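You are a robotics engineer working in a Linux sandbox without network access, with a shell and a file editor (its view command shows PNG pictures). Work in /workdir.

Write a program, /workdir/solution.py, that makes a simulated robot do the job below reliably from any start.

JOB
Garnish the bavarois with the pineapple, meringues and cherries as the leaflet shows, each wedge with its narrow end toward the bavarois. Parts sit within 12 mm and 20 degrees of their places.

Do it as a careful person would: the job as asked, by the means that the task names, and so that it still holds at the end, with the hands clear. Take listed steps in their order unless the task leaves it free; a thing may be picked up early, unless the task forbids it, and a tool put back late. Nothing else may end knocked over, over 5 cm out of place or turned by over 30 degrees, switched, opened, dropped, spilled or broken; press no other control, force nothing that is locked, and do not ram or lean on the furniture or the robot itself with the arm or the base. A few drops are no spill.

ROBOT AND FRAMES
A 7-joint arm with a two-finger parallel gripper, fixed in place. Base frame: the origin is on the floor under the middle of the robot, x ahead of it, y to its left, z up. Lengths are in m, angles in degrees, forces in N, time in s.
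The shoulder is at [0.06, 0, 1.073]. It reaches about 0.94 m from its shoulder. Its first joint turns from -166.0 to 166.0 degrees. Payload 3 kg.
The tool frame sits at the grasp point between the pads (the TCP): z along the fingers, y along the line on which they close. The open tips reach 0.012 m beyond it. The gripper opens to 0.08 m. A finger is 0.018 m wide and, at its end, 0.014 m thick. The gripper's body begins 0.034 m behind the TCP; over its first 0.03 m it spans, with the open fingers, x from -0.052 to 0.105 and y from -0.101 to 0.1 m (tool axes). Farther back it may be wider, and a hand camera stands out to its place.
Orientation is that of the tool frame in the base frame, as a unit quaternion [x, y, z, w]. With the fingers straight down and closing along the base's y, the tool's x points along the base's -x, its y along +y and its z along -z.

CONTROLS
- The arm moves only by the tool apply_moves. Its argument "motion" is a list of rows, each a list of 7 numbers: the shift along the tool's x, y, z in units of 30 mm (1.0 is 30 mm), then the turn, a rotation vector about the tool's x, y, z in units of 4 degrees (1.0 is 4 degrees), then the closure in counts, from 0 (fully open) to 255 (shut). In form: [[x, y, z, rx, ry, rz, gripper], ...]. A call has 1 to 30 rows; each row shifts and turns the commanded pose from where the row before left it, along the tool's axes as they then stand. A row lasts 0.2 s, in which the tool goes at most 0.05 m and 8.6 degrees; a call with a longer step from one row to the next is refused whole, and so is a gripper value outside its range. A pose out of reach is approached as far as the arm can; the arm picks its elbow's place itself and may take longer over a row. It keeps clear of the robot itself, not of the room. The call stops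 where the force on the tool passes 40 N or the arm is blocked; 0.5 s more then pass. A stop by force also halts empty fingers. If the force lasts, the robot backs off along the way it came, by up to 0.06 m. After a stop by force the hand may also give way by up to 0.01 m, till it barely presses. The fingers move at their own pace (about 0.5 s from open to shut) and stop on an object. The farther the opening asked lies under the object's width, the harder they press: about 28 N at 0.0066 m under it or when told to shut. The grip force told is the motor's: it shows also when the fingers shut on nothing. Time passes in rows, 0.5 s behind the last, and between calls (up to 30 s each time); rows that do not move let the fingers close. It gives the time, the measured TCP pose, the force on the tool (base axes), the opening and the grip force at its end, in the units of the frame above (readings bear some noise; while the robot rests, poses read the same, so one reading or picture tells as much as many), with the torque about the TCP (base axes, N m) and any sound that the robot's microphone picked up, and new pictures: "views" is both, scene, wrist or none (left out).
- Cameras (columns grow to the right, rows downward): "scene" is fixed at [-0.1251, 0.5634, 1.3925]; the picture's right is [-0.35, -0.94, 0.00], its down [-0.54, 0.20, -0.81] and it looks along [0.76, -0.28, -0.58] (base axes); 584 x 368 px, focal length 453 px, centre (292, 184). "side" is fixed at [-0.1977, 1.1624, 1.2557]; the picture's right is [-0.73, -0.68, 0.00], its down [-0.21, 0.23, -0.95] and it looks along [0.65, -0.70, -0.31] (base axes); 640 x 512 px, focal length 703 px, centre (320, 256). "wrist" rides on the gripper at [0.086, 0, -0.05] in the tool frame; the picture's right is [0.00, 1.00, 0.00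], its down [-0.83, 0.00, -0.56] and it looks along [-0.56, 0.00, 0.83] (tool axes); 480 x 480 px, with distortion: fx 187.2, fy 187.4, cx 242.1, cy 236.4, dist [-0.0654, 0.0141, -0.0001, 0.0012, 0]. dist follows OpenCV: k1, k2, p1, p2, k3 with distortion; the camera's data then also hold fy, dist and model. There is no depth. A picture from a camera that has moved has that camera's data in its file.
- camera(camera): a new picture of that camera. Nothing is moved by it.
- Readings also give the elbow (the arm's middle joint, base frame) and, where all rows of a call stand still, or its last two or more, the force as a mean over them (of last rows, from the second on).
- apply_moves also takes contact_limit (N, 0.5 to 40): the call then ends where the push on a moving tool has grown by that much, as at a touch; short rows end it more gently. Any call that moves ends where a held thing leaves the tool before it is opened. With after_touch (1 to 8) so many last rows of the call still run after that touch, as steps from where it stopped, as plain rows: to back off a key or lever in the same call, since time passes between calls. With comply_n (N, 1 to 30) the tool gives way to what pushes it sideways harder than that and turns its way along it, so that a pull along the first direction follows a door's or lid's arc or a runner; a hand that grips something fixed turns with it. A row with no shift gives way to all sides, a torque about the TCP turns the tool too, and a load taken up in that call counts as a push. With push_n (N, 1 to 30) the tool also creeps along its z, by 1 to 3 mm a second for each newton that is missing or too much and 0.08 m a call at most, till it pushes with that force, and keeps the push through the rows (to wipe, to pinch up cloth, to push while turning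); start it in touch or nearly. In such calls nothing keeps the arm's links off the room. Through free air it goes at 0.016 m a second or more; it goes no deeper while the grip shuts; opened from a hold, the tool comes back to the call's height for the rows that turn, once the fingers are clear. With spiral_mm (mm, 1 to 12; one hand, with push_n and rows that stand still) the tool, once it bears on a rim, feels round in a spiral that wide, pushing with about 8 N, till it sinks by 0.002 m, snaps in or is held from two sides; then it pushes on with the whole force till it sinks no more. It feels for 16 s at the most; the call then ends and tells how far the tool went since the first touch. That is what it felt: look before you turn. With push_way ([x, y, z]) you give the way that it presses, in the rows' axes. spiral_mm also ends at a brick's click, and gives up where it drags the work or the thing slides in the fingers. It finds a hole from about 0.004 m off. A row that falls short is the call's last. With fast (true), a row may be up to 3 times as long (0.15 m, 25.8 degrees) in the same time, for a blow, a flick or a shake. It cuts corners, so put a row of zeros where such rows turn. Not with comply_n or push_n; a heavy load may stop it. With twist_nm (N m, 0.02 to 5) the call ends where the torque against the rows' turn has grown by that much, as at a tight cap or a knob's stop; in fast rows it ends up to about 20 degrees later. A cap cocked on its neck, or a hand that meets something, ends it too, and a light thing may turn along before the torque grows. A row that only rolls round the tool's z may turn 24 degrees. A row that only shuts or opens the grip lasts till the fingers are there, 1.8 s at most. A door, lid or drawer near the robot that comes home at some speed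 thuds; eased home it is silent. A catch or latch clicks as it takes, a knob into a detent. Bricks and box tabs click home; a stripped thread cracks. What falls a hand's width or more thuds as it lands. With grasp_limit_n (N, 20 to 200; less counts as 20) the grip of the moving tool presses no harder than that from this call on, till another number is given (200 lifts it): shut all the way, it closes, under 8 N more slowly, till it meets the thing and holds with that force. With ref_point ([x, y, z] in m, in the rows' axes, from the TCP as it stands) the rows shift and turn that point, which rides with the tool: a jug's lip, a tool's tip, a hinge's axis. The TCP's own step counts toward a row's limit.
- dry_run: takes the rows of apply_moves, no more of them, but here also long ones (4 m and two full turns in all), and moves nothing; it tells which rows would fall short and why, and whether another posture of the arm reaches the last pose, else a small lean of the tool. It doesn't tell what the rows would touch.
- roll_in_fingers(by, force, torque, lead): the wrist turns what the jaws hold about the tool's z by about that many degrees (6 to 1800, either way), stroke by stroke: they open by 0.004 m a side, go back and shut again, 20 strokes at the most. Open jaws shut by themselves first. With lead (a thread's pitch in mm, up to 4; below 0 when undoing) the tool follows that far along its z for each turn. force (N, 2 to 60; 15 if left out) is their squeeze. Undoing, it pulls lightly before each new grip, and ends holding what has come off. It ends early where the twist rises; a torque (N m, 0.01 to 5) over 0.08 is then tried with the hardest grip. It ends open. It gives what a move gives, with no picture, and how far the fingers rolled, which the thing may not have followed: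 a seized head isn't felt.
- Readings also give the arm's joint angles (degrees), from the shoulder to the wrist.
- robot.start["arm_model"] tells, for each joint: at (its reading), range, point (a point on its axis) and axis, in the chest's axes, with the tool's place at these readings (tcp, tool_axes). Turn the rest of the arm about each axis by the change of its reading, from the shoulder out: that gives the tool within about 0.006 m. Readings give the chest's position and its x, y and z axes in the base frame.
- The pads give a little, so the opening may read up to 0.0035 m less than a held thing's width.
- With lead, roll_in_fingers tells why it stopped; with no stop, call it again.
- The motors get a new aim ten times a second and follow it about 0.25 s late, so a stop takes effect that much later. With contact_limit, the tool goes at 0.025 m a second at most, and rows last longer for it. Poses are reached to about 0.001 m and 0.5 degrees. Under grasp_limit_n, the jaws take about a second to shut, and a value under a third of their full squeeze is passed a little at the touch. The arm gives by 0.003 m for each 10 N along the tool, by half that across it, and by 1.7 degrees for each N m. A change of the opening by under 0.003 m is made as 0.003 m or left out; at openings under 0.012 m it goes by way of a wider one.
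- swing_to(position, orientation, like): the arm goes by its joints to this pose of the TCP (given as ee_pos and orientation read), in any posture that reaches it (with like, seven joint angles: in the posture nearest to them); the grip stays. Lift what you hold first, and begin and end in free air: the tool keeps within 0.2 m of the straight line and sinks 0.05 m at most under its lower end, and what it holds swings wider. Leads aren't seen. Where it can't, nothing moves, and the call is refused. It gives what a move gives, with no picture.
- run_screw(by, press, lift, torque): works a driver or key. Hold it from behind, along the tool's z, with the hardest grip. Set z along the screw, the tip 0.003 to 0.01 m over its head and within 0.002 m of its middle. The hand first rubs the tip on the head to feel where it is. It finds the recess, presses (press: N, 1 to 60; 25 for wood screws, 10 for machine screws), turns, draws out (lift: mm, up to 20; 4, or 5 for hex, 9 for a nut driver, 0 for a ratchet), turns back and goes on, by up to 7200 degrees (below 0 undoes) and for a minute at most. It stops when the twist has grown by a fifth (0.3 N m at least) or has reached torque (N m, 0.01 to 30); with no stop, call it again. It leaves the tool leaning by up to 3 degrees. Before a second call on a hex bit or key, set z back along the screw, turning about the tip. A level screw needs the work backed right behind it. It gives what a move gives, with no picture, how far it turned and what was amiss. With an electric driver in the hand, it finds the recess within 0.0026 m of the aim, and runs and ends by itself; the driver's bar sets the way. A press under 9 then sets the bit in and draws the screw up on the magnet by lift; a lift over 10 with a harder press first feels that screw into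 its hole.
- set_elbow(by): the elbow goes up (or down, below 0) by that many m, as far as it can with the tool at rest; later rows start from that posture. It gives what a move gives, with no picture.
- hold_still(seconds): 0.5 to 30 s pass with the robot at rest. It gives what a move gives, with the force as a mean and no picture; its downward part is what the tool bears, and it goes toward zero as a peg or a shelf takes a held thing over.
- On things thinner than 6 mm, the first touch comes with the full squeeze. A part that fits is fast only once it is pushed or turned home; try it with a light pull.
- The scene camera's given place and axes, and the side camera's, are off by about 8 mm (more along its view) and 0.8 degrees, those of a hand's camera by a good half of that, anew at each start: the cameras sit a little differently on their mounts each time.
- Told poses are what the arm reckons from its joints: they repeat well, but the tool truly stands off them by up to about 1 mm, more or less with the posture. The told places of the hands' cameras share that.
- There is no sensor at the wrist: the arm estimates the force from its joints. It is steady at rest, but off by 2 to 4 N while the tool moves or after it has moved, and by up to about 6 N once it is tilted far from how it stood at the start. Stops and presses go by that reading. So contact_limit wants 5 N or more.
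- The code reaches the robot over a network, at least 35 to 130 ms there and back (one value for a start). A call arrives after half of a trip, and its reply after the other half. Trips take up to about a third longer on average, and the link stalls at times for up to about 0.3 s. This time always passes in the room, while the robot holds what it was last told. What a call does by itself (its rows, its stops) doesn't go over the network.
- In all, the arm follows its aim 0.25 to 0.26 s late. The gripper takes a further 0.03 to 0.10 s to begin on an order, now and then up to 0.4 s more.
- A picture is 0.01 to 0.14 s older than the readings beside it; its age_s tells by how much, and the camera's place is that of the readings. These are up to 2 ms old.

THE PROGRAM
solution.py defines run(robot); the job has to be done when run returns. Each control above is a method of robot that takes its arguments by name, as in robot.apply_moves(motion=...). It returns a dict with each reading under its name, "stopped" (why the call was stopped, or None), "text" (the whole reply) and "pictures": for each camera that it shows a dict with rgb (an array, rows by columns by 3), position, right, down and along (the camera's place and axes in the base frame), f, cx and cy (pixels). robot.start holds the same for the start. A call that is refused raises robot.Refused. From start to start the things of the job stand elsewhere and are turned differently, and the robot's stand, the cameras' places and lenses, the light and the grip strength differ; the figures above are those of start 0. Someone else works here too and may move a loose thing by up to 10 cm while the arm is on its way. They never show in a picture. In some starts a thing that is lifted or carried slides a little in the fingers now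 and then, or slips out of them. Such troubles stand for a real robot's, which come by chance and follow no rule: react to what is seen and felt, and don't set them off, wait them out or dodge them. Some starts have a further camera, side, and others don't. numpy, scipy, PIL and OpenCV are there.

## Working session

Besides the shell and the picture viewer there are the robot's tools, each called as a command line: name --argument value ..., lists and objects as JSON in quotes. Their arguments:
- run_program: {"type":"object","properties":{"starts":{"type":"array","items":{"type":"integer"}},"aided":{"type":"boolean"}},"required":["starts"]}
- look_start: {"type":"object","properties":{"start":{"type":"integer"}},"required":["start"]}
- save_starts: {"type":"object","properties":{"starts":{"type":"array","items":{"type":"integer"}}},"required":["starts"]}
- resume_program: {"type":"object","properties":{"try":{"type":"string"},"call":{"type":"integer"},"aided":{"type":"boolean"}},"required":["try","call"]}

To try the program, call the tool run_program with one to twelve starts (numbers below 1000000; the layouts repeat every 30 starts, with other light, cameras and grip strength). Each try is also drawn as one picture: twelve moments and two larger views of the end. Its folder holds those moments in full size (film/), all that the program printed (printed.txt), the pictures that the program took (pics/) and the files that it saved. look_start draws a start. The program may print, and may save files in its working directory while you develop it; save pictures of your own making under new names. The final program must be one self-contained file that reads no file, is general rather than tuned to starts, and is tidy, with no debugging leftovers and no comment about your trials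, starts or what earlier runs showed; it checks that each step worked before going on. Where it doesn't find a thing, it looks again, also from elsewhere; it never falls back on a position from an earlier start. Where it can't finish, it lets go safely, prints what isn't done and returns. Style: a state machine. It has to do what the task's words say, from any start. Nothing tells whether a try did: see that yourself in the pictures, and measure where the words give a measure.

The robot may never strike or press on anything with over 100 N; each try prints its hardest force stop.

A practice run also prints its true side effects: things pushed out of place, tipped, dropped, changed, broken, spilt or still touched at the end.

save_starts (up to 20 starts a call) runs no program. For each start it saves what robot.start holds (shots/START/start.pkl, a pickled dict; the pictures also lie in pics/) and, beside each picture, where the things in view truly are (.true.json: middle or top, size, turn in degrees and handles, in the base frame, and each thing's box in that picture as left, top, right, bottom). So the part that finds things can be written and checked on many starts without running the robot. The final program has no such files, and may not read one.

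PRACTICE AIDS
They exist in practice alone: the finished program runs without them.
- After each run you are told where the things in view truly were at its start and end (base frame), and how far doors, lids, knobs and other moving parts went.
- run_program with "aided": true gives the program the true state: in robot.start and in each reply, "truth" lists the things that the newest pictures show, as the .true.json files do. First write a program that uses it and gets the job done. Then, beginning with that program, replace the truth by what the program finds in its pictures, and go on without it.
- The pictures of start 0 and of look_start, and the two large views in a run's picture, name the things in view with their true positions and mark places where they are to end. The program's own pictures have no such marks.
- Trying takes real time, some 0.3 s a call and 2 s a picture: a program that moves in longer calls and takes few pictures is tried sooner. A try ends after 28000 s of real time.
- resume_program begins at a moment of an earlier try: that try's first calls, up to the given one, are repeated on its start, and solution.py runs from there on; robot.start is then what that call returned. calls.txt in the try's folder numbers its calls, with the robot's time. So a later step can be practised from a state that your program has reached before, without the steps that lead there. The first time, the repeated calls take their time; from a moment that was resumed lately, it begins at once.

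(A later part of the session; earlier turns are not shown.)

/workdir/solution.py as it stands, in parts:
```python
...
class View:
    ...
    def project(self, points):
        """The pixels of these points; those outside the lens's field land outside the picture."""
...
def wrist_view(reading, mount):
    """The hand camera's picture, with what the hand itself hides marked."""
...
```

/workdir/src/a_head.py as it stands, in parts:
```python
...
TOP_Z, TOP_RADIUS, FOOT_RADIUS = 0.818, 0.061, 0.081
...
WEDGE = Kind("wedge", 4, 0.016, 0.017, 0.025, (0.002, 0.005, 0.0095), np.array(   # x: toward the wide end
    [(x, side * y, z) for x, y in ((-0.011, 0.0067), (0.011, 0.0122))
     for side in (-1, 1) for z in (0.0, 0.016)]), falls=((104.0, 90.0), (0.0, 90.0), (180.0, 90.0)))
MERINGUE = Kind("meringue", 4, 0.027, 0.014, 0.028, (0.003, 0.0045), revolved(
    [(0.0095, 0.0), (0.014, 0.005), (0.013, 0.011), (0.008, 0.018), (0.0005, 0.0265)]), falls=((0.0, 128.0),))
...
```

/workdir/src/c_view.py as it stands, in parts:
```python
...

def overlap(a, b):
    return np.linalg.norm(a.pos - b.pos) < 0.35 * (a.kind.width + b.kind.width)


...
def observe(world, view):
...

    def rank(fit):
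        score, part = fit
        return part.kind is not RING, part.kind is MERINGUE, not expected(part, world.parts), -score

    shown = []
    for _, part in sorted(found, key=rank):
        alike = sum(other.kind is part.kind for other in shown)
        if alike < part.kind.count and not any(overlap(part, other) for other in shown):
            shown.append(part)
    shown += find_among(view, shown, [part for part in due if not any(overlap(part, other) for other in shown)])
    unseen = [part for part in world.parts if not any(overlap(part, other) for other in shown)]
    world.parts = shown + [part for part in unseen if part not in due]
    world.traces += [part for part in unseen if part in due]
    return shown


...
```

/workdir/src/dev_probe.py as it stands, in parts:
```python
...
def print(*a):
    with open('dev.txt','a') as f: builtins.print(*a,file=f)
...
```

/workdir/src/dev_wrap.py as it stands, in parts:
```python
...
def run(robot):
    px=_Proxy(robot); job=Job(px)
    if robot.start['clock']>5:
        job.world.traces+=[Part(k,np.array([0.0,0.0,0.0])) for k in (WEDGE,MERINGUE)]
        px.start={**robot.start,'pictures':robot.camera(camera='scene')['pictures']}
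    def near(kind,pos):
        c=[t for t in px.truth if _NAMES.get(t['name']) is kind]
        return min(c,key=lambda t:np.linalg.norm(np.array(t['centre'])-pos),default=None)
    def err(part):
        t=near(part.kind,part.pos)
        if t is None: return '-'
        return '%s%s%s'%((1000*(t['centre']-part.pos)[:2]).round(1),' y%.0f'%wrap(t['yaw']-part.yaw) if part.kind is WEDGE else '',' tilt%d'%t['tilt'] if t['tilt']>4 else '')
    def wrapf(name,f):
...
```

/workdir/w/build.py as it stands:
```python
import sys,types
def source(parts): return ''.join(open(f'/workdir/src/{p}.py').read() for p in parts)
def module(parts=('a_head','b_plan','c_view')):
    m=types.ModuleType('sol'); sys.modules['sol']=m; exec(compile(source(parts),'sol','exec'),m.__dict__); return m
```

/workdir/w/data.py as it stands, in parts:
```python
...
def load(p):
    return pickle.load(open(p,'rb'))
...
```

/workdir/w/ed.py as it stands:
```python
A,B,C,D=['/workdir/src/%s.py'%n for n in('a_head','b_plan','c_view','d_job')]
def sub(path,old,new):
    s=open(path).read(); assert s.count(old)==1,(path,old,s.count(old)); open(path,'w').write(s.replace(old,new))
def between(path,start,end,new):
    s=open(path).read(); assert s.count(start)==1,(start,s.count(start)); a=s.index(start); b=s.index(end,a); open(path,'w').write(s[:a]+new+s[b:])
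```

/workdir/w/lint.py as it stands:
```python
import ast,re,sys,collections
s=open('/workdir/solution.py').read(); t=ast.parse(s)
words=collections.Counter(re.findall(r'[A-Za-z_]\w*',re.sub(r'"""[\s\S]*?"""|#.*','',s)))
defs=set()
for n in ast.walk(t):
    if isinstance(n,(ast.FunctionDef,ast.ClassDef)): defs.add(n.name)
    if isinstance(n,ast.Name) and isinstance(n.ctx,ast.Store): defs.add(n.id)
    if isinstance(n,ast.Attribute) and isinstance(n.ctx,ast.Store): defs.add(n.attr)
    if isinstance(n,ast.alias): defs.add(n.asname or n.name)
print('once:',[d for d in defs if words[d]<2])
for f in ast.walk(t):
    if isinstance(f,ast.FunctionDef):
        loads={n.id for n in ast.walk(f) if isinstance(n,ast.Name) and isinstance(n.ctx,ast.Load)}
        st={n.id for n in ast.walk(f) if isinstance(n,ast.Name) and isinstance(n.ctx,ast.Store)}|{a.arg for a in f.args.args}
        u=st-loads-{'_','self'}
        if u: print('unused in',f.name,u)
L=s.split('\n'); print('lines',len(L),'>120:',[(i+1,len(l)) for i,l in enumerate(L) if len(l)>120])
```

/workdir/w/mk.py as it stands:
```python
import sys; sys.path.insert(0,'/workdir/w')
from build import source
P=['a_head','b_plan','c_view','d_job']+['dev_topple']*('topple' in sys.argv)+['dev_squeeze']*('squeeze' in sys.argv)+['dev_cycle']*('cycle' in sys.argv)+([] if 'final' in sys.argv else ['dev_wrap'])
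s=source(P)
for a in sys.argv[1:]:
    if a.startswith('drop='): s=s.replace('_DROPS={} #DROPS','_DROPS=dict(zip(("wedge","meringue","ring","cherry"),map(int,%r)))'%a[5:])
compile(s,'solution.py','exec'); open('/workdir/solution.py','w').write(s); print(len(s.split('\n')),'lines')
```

```bash
cd /workdir && grep -v "changed by as much" runs/059_start62722/dev.txt | cut -c1-150 | sed -n '71,200p' | grep -v "choose  > search" | head -32; python3 - <<'E'
import pickle
L=pickle.load(open('/workdir/runs/059_start3024/log.pkl','rb'))
last=None
for i in range(60,len(L)):
    t,r=L[i]
    if r.get('pictures'):
        s=sorted((tuple(q['centre']),q['tilt']) for q in r['truth'] if q['name']=='pineapple wedge')
        if len(s)==4 and s!=last: print(i,t,s); last=s
E
```

```text
  870  286 approach> choose   err [22.2 41.6] y152 n 3414
  969  289 search  > choose    n 4414
  969  316 choose  > approach wedge [0.293 0.623 0.818] -> [0.063 0.577 0.744] cost 0.77 lean 0 h 14.0 turn 135 -19
  983  316 approach> choose   err [22.2 41.6] y154 n 3514
 1070  318 search  > choose    n 4414
 1070  346 choose  > approach wedge [0.292 0.623 0.818] -> [0.063 0.577 0.744] cost 1.26 lean 0 h 14.0 turn -43 26
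 1089  346 approach> choose   err [22.8 41.6] y153 n 3414
 1189  349 search  > choose    n 4414
 1189  376 choose  > approach wedge [0.292 0.623 0.818] -> [0.063 0.577 0.744] cost 1.27 lean 0 h 14.0 turn 137 -17
 1203  376 approach> choose   err [22.6 42. ] y152 n 3514
 1287  378 search  > choose    n 4414
 1287  405 choose  > approach wedge [0.292 0.624 0.818] -> [0.063 0.577 0.744] cost 1.54 lean 0 h 14.0 turn 0 29
 1304  405 approach> choose   err [22.6 41.2] y150 n 3414
 1403  407 search  > choose    n 4414
 1403  434 choose  > approach wedge [0.292 0.623 0.818] -> [0.063 0.577 0.744] cost 1.62 lean 0 h 14.0 turn 177 -17
 1417  434 approach> choose   err [22.8 42. ] y152 n 3514
 1477  436 search  > choose    n 4414
 1477  455 choose  > approach wedge [0.413 0.567 0.748] -> [0.066 0.542 0.744] cost 1.51 lean 20 h 16.4 turn -53 -65
 1494  455 approach> align    err [-1.3  0.5] y-116 n 4414
 1497  457 align   > grasp    err [-1.3  0.5] y-116 n 4414
 1510  459 grasp   > carry    open 26.5/1.3 rel [-8.4  0.2 33. ] tilt 0
 1514  471 carry   > place    open 26.5/2.2 rel [-149.5  -37.2  -22.1] tilt 0
 1518  472 place   > inspect  
 1520  475 inspect > choose   placed [152.  27.] y65 n 3514
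 1524  477 finish  > done     
67 recover [((0.345, 0.459, 0.752), 0), ((0.521, 0.282, 0.756), 0), ((0.531, 0.276, 0.773), 20), ((0.657, 0.282, 0.756), 0)]
133 check [((0.521, 0.282, 0.756), 0), ((0.531, 0.276, 0.773), 20), ((0.656, 0.144, 0.756), 0), ((0.657, 0.282, 0.756), 0)]
300 check [((0.351, 0.403, 0.768), 0), ((0.36, 0.406, 0.752), 0), ((0.656, 0.144, 0.756), 0), ((0.657, 0.282, 0.756), 0)]
```

```bash
cd /workdir && sed -n '/^class World/,/^def /p' src/b_plan.py src/a_head.py | head -120; grep -n "TOP_RADIUS =\|TOP_RADIUS,.*=\|FOOT_RADIUS.*=" src/*.py | head
```

```text
class World:
    plate: Site = None      # yaw: toward one of the hollows
    leaflet: Site = None    # the middle of its lower edge; yaw: along that edge, to the right
    trays: list = field(default_factory=list)
    parts: list = field(default_factory=list)
    traces: list = field(default_factory=list)      # where parts were when they went missing
    balks: list = field(default_factory=list)       # tool poses at which a grasp came to nothing

    def places(self, kind):
        """Where the leaflet shows the parts of this kind."""
        middle = at_height(self.plate.pos, 0.0)
        if kind is RING:
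            return [Part(kind, middle + TOP_Z * UP)]
        radius, z, turn = {WEDGE: (GARNISH_RADIUS, PLATE_Z, 45.0),
                           MERINGUE: (GARNISH_RADIUS, PLATE_Z, 0.0),
                           CHERRY: (HOLLOW_RADIUS, TOP_Z - HOLLOW_DEPTH, 0.0)}[kind]
        angles = self.plate.yaw + turn + 90.0 * np.arange(4)
        return [Part(kind, middle + radius * unit(a) + z * UP, a) for a in angles]

    def open_places(self, kind):
        return [place for place in self.places(kind) if not any(map(place.matches, self.parts))]

    def loose_parts(self, kind):
        return [part for part in self.parts if part.kind is kind and not any(map(part.matches, self.places(kind)))]

    def missing(self, kind):
        return kind.count - sum(part.kind is kind for part in self.parts)

    def lost(self, kind):
        """Whether a part of this kind has gone missing, and so may lie anywhere and anyhow."""
        return self.missing(kind) > 0 and any(trace.kind is kind for trace in self.traces)

    def tray_margin(self, point):
        """How far this point lies inside a tray's edge."""
        return max(((TRAY_HALF - np.abs(tray.local(point))).min() for tray in self.trays), default=-np.inf)

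    def top_under(self, point):
        """The height of the bavarois at this point."""
        return TOP_Z - HOLLOW_DEPTH * any(level_distance(point, hollow.pos) < 0.01 for hollow in self.places(CHERRY))

    def floor_under(self, point):
        """The height of the plate, tray or table at this point."""
        radius = level_distance(point, self.plate.pos)
        if radius < PLATE_RADIUS:
            return np.interp(radius, [PLATE_WELL_RADIUS - 0.005, PLATE_RADIUS], [PLATE_Z, PLATE_RIM_Z])
        return TRAY_Z if self.tray_margin(point) > 0 else TABLE_Z
src/a_head.py:31:TOP_Z, TOP_RADIUS, FOOT_RADIUS = 0.818, 0.061, 0.081
```

```bash
cd /workdir && cp solution.py /tmp/sol.py && python3 - <<'E'
import pickle,sys,numpy as np,cv2
sys.path.insert(0,'/tmp'); import sol as S
L=pickle.load(open('/workdir/runs/059_start62722/log.pkl','rb'))
I=[]
for i in (122,142,144):
    r=L[i][1]; v=S.wrist_view(r,np.zeros(6)); im=cv2.cvtColor(np.asarray(v.picture['rgb']),cv2.COLOR_RGB2BGR).copy()
    p=v.project(np.array([[0.293,0.623,0.826]]))[0]; cv2.circle(im,tuple(int(x) for x in p),22,(0,0,255),1); I.append(im[:400])
cv2.imwrite('/tmp/m.png',np.hstack(I))
E
```

```text
(no output)
```

View /tmp/m.png

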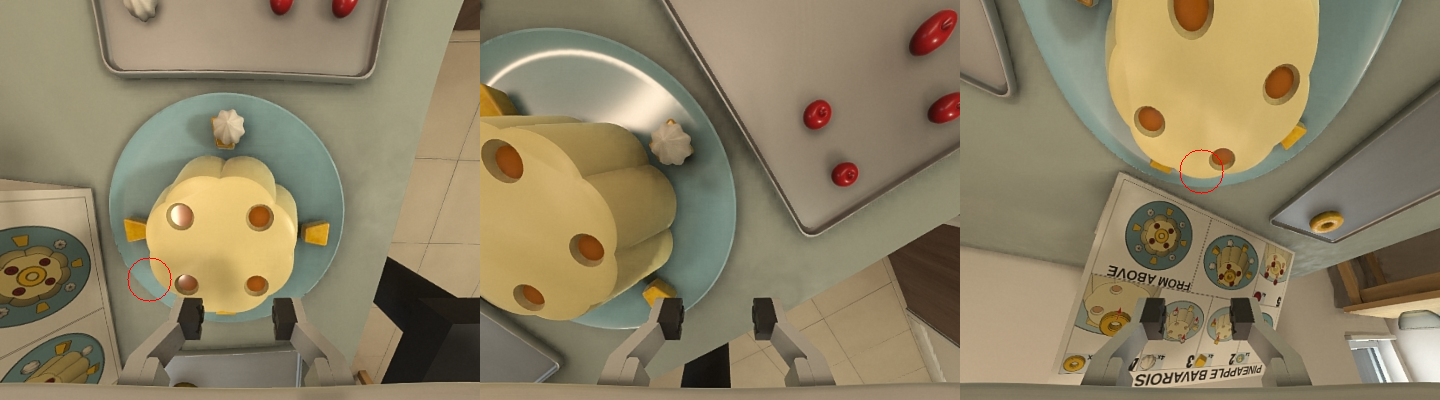

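```bash
cd /workdir && python3 - <<'E'
import sys; sys.path.insert(0,'/workdir/w')
from ed import *
sub(C,'''def overlap(a, b):
''','''def refuted(world, part):
    """Whether this is a stray on the bavarois that other looks have twice shown not to be there."""
    stray = part.kind in (WEDGE, MERINGUE) and part.pos[2] > TOP_Z - 0.01
    return stray and sum(trace.kind is part.kind and overlap(trace, part) for trace in world.traces) >= 2


def overlap(a, b):
''')
sub(C,'''        if alike < part.kind.count and not any(overlap(part, other) for other in shown):
''','''        if alike < part.kind.count and not refuted(world, part) and not any(overlap(part, other) for other in shown):
''')
E
python3 w/mk.py; sed -n 1,400p src/b_plan.py | sed -n '/^def plan_transfer/,$p'; grep -n "" runs/059_start62722/calls.txt | sed -n '120,128p' | cut -c1-120
```

```text
1519 lines
def plan_transfer(world, kind):
    """The next move of a loose part of this kind toward an open place, or None."""
    return next(filter(None, transfers_in_order(world, kind)), None)


def vantage(world, current, target, height, opening):
    """A pose with the camera so high over the target, or as near to that as the arm gets."""
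    outward = unit(bearing(target - SHOULDER))
    options = []
    for turn, lean, short in product(np.arange(-60.0, 181.0, 30.0), (5.0, 15.0, 25.0), (0.0, 0.04, 0.1, 0.2, 0.35)):
        pose = facing_back(target - short * outward + height * UP, turn, lean)
        pose = replace(pose, pos=pose.pos - pose.axes @ CAMERA)
        cost = posture_cost(pose) + clearance_cost(world, pose.raised(-0.015), opening)
        options.append((cost + 15.0 * short + 0.02 * abs(lean - 15.0) + 0.001 * abs(pose.turn - current.turn), pose))
    cost, pose = min(options, key=first)
    return pose if np.isfinite(cost) else None


def route(world, start, goal, opening):
    """Up, across and down: the cheapest such way from start to goal, drawn in where it would be out of reach."""
    lowest = max(start.pos[2], goal.pos[2])
    best, best_cost = None, np.inf
    for rise, inward in sorted(product(np.arange(0.0, 0.25, 0.02), (0.0, 0.06, 0.14)), key=sum):
        detour = 2.0 * (rise + inward)
        if detour > best_cost:
            break
        way = [start.at(lowest + rise), goal.at(lowest + rise)]
        if inward:
            across = interpolate(*way, 0.01, 2.0)
            way[1:1] = [replace(pose, pos=pose.pos - inward * unit(bearing(pose.pos - SHOULDER)))
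                        for pose in (across[len(across) // 4], across[3 * len(across) // 4])]
        cost = detour + max(min(clearance_cost(world, pose.raised(-0.008), opening), 1000.0)
                            + 0.1 * min(posture_cost(pose), 100.0)
                            for a, b in zip(way, way[1:]) for pose in interpolate(a, b, 0.015, 6.0))
        if cost < best_cost:
            best, best_cost = way + [goal], cost
    return best
120:120 206.5 s apply_moves
121:121 209.7 s apply_moves
122:122 211.3 s hold_still
123:123 211.3 s camera
124:124 211.4 s camera
125:125 212.4 s apply_moves
126:126 213.7 s apply_moves
127:127 215.6 s apply_moves
128:128 215.6 s camera
```

resume_program --try "059_start62722" --call 126 --aided true

```text
start 62722: the program ran to its end; ended at 276 s after 24 calls; force stops 0; side effects: none; picture: runs/060_start62722/film.png
truly, at the start (base frame, m): pineapple ring middle [0.011, 0.645, 0.751], turned 5.0 degrees; pineapple wedge middle [0.069, 0.499, 0.752], turned 25.0 degrees; meringue middle [0.608, 0.64, 0.757], turned 0.0 degrees; cocktail cherry middle [0.608, 0.521, 0.753], turned 0.0 degrees; pineapple wedge middle [-0.02, 0.491, 0.752], turned 105.0 degrees; meringue middle [0.518, 0.641, 0.757], turned 0.0 degrees; cocktail cherry middle [0.518, 0.522, 0.753], turned 0.0 degrees; pineapple wedge middle [0.063, 0.571, 0.752], turned -150.0 degrees; meringue middle [0.608, 0.578, 0.757], turned 0.0 degrees; cocktail cherry middle [0.607, 0.468, 0.753], turned 0.0 degrees; pineapple wedge middle [-0.027, 0.563, 0.752], turned -55.0 degrees; meringue middle [0.518, 0.579, 0.757], turned 0.0 degrees; cocktail cherry middle [0.517, 0.469, 0.753], turned 0.0 degrees; baking tray middle [0.018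, 0.57, 0.746], turned 5.0 degrees; bavarois middle [0.315, 0.568, 0.779], turned 0.0 degrees
truly, at the end (base frame, m): pineapple ring middle [0.011, 0.645, 0.751], turned 5.0 degrees; pineapple wedge middle [0.315, 0.665, 0.756], turned 89.0 degrees; meringue middle [0.608, 0.64, 0.757], turned 0.0 degrees; cocktail cherry middle [0.608, 0.521, 0.753], turned 0.0 degrees; pineapple wedge middle [0.412, 0.568, 0.756], turned -2.0 degrees; meringue middle [0.518, 0.641, 0.757], turned 0.0 degrees; cocktail cherry middle [0.518, 0.522, 0.753], turned 0.0 degrees; pineapple wedge middle [0.218, 0.569, 0.756], turned 179.0 degrees; meringue middle [0.608, 0.578, 0.757], turned 0.0 degrees; cocktail cherry middle [0.607, 0.468, 0.753], turned 0.0 degrees; pineapple wedge middle [0.314, 0.469, 0.756], turned -88.0 degrees; meringue middle [0.414, 0.564, 0.777], turned 34.0 degrees; cocktail cherry middle [0.517, 0.469, 0.753], turned 0.0 degrees; bavarois middle [0.315, 0.568, 0.779], turned 0.0 degrees; baking tray middle [0.018, 0.57, 0.746], turned 5.0 degrees
Not done; still to be placed: 4 of 4 (wedge), 4 of 4 (meringue), 1 of 1 (ring), 4 of 4 (cherry).
```

```bash
cd /workdir && cut -c1-150 runs/060_start62722/dev.txt | head -20; grep -n "camera" runs/060_start62722/calls.txt | tail -12 | tr '\n' ' '
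```

```text
  219    1 find_pla> measure_ 
  243    3 measure_> find_tra mount [  2.6  -3.8 -13. ] [0.14 0.22 0.09]
  266   13 find_tra> find_tra  n 0304
  271   20 find_tra> find_tra  n 0304
  275   22 find_tra> find_tra  n 0304
  275   24 finish  > done     
124:124 211.4 s camera 127:127 213.8 s camera 129:129 219.2 s camera 131:131 228.3 s camera 133:133 232.1 s camera 136:136 237.2 s camera 139:139 242.7 s camera 141:141 246.1 s camera 143:143 249.1 s camera 146:146 266.4 s camera 148:148 270.9 s camera 150:150 275.5 s camera 
```

```bash
cd /workdir && python3 - <<'E'
import sys; sys.path.insert(0,'/workdir/w')
from ed import *
sub('/workdir/src/dev_wrap.py','''        px.start={**robot.start''','''        globals()['tray_hints']=lambda w,v:[np.array(t['centre']) for tag,r in px.log for t in r.get('truth',[]) if t['name']=='baking tray']
        px.start={**robot.start''')
E
python3 w/mk.py
```

```text
1520 lines
```

resume_program --try "059_start62722" --call 126 --aided true

```text
start 62722: the program ran to its end; ended at 1465 s after 479 calls; force stops 0; side effects: none; picture: runs/061_start62722/film.png
truly, at the start (base frame, m): pineapple ring middle [0.011, 0.645, 0.751], turned 5.0 degrees; pineapple wedge middle [0.069, 0.499, 0.752], turned 25.0 degrees; meringue middle [0.608, 0.64, 0.757], turned 0.0 degrees; cocktail cherry middle [0.608, 0.521, 0.753], turned 0.0 degrees; pineapple wedge middle [-0.02, 0.491, 0.752], turned 105.0 degrees; meringue middle [0.518, 0.641, 0.757], turned 0.0 degrees; cocktail cherry middle [0.518, 0.522, 0.753], turned 0.0 degrees; pineapple wedge middle [0.063, 0.571, 0.752], turned -150.0 degrees; meringue middle [0.608, 0.578, 0.757], turned 0.0 degrees; cocktail cherry middle [0.607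, 0.468, 0.753], turned 0.0 degrees; pineapple wedge middle [-0.027, 0.563, 0.752], turned -55.0 degrees; meringue middle [0.518, 0.579, 0.757], turned 0.0 degrees; cocktail cherry middle [0.517, 0.469, 0.753], turned 0.0 degrees; baking tray middle [0.018, 0.57, 0.746], turned 5.0 degrees; bavarois middle [0.315, 0.568, 0.779], turned 0.0 degrees
truly, at the end (base frame, m): pineapple ring middle [0.315, 0.567, 0.825], turned -26.0 degrees; pineapple wedge middle [0.315, 0.667, 0.756], turned 88.0 degrees; meringue middle [0.246, 0.64, 0.761], turned -90.0 degrees; cocktail cherry middle [0.286, 0.598, 0.822], turned 75.0 degrees; pineapple wedge middle [0.412, 0.569, 0.756], turned 1.0 degrees; meringue middle [0.385, 0.639, 0.761], turned 165.0 degrees; cocktail cherry middle [0.344, 0.598, 0.822], turned -24.0 degrees; pineapple wedge middle [0.218, 0.569, 0.756], turned 179.0 degrees; meringue middle [0.245, 0.5, 0.761], turned 3.0 degrees; cocktail cherry middle [0.346, 0.538, 0.822], turned 60.0 degrees; pineapple wedge middle [0.314, 0.469, 0.756], turned -88.0 degrees; meringue middle [0.385, 0.5, 0.761], turned -21.0 degrees; cocktail cherry middle [0.284, 0.538, 0.822], turned -29.0 degrees; bavarois middle [0.315, 0.568, 0.779], turned 0.0 degrees; leaflet middle [0.159, 0.837, 0.873], turned -5.0 degrees; baking tray middle [0.018, 0.57, 0.746], turned 5.0 degrees
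The bavarois is garnished.
```

```bash
cd /workdir && rm -rf src_bak_061 && cp -r src src_bak_061 && python3 w/mk.py final && python3 w/lint.py; grep -n -i "truth\|pickle\|open(\|trial\|start [0-9]" solution.py | head; md5sum solution.py; cp solution.py final_062.py; python3 -c "
print([ (s,s%30) for s in [300012,310033,320054,330075,340096,350117,360138,370159,380180,390201,400222,410243]])"
```

```text
1460 lines
once: ['find_trays', 'inspect', 'approach', 'carry', 'finish', 'recover', 'align', 'measure_plate', 'grasp', 'search', 'choose']
lines 1460 >120: []
81e79eae3e188ecdce51715a5242d66c  solution.py
[(300012, 12), (310033, 13), (320054, 14), (330075, 15), (340096, 16), (350117, 17), (360138, 18), (370159, 19), (380180, 20), (390201, 21), (400222, 22), (410243, 23)]
```

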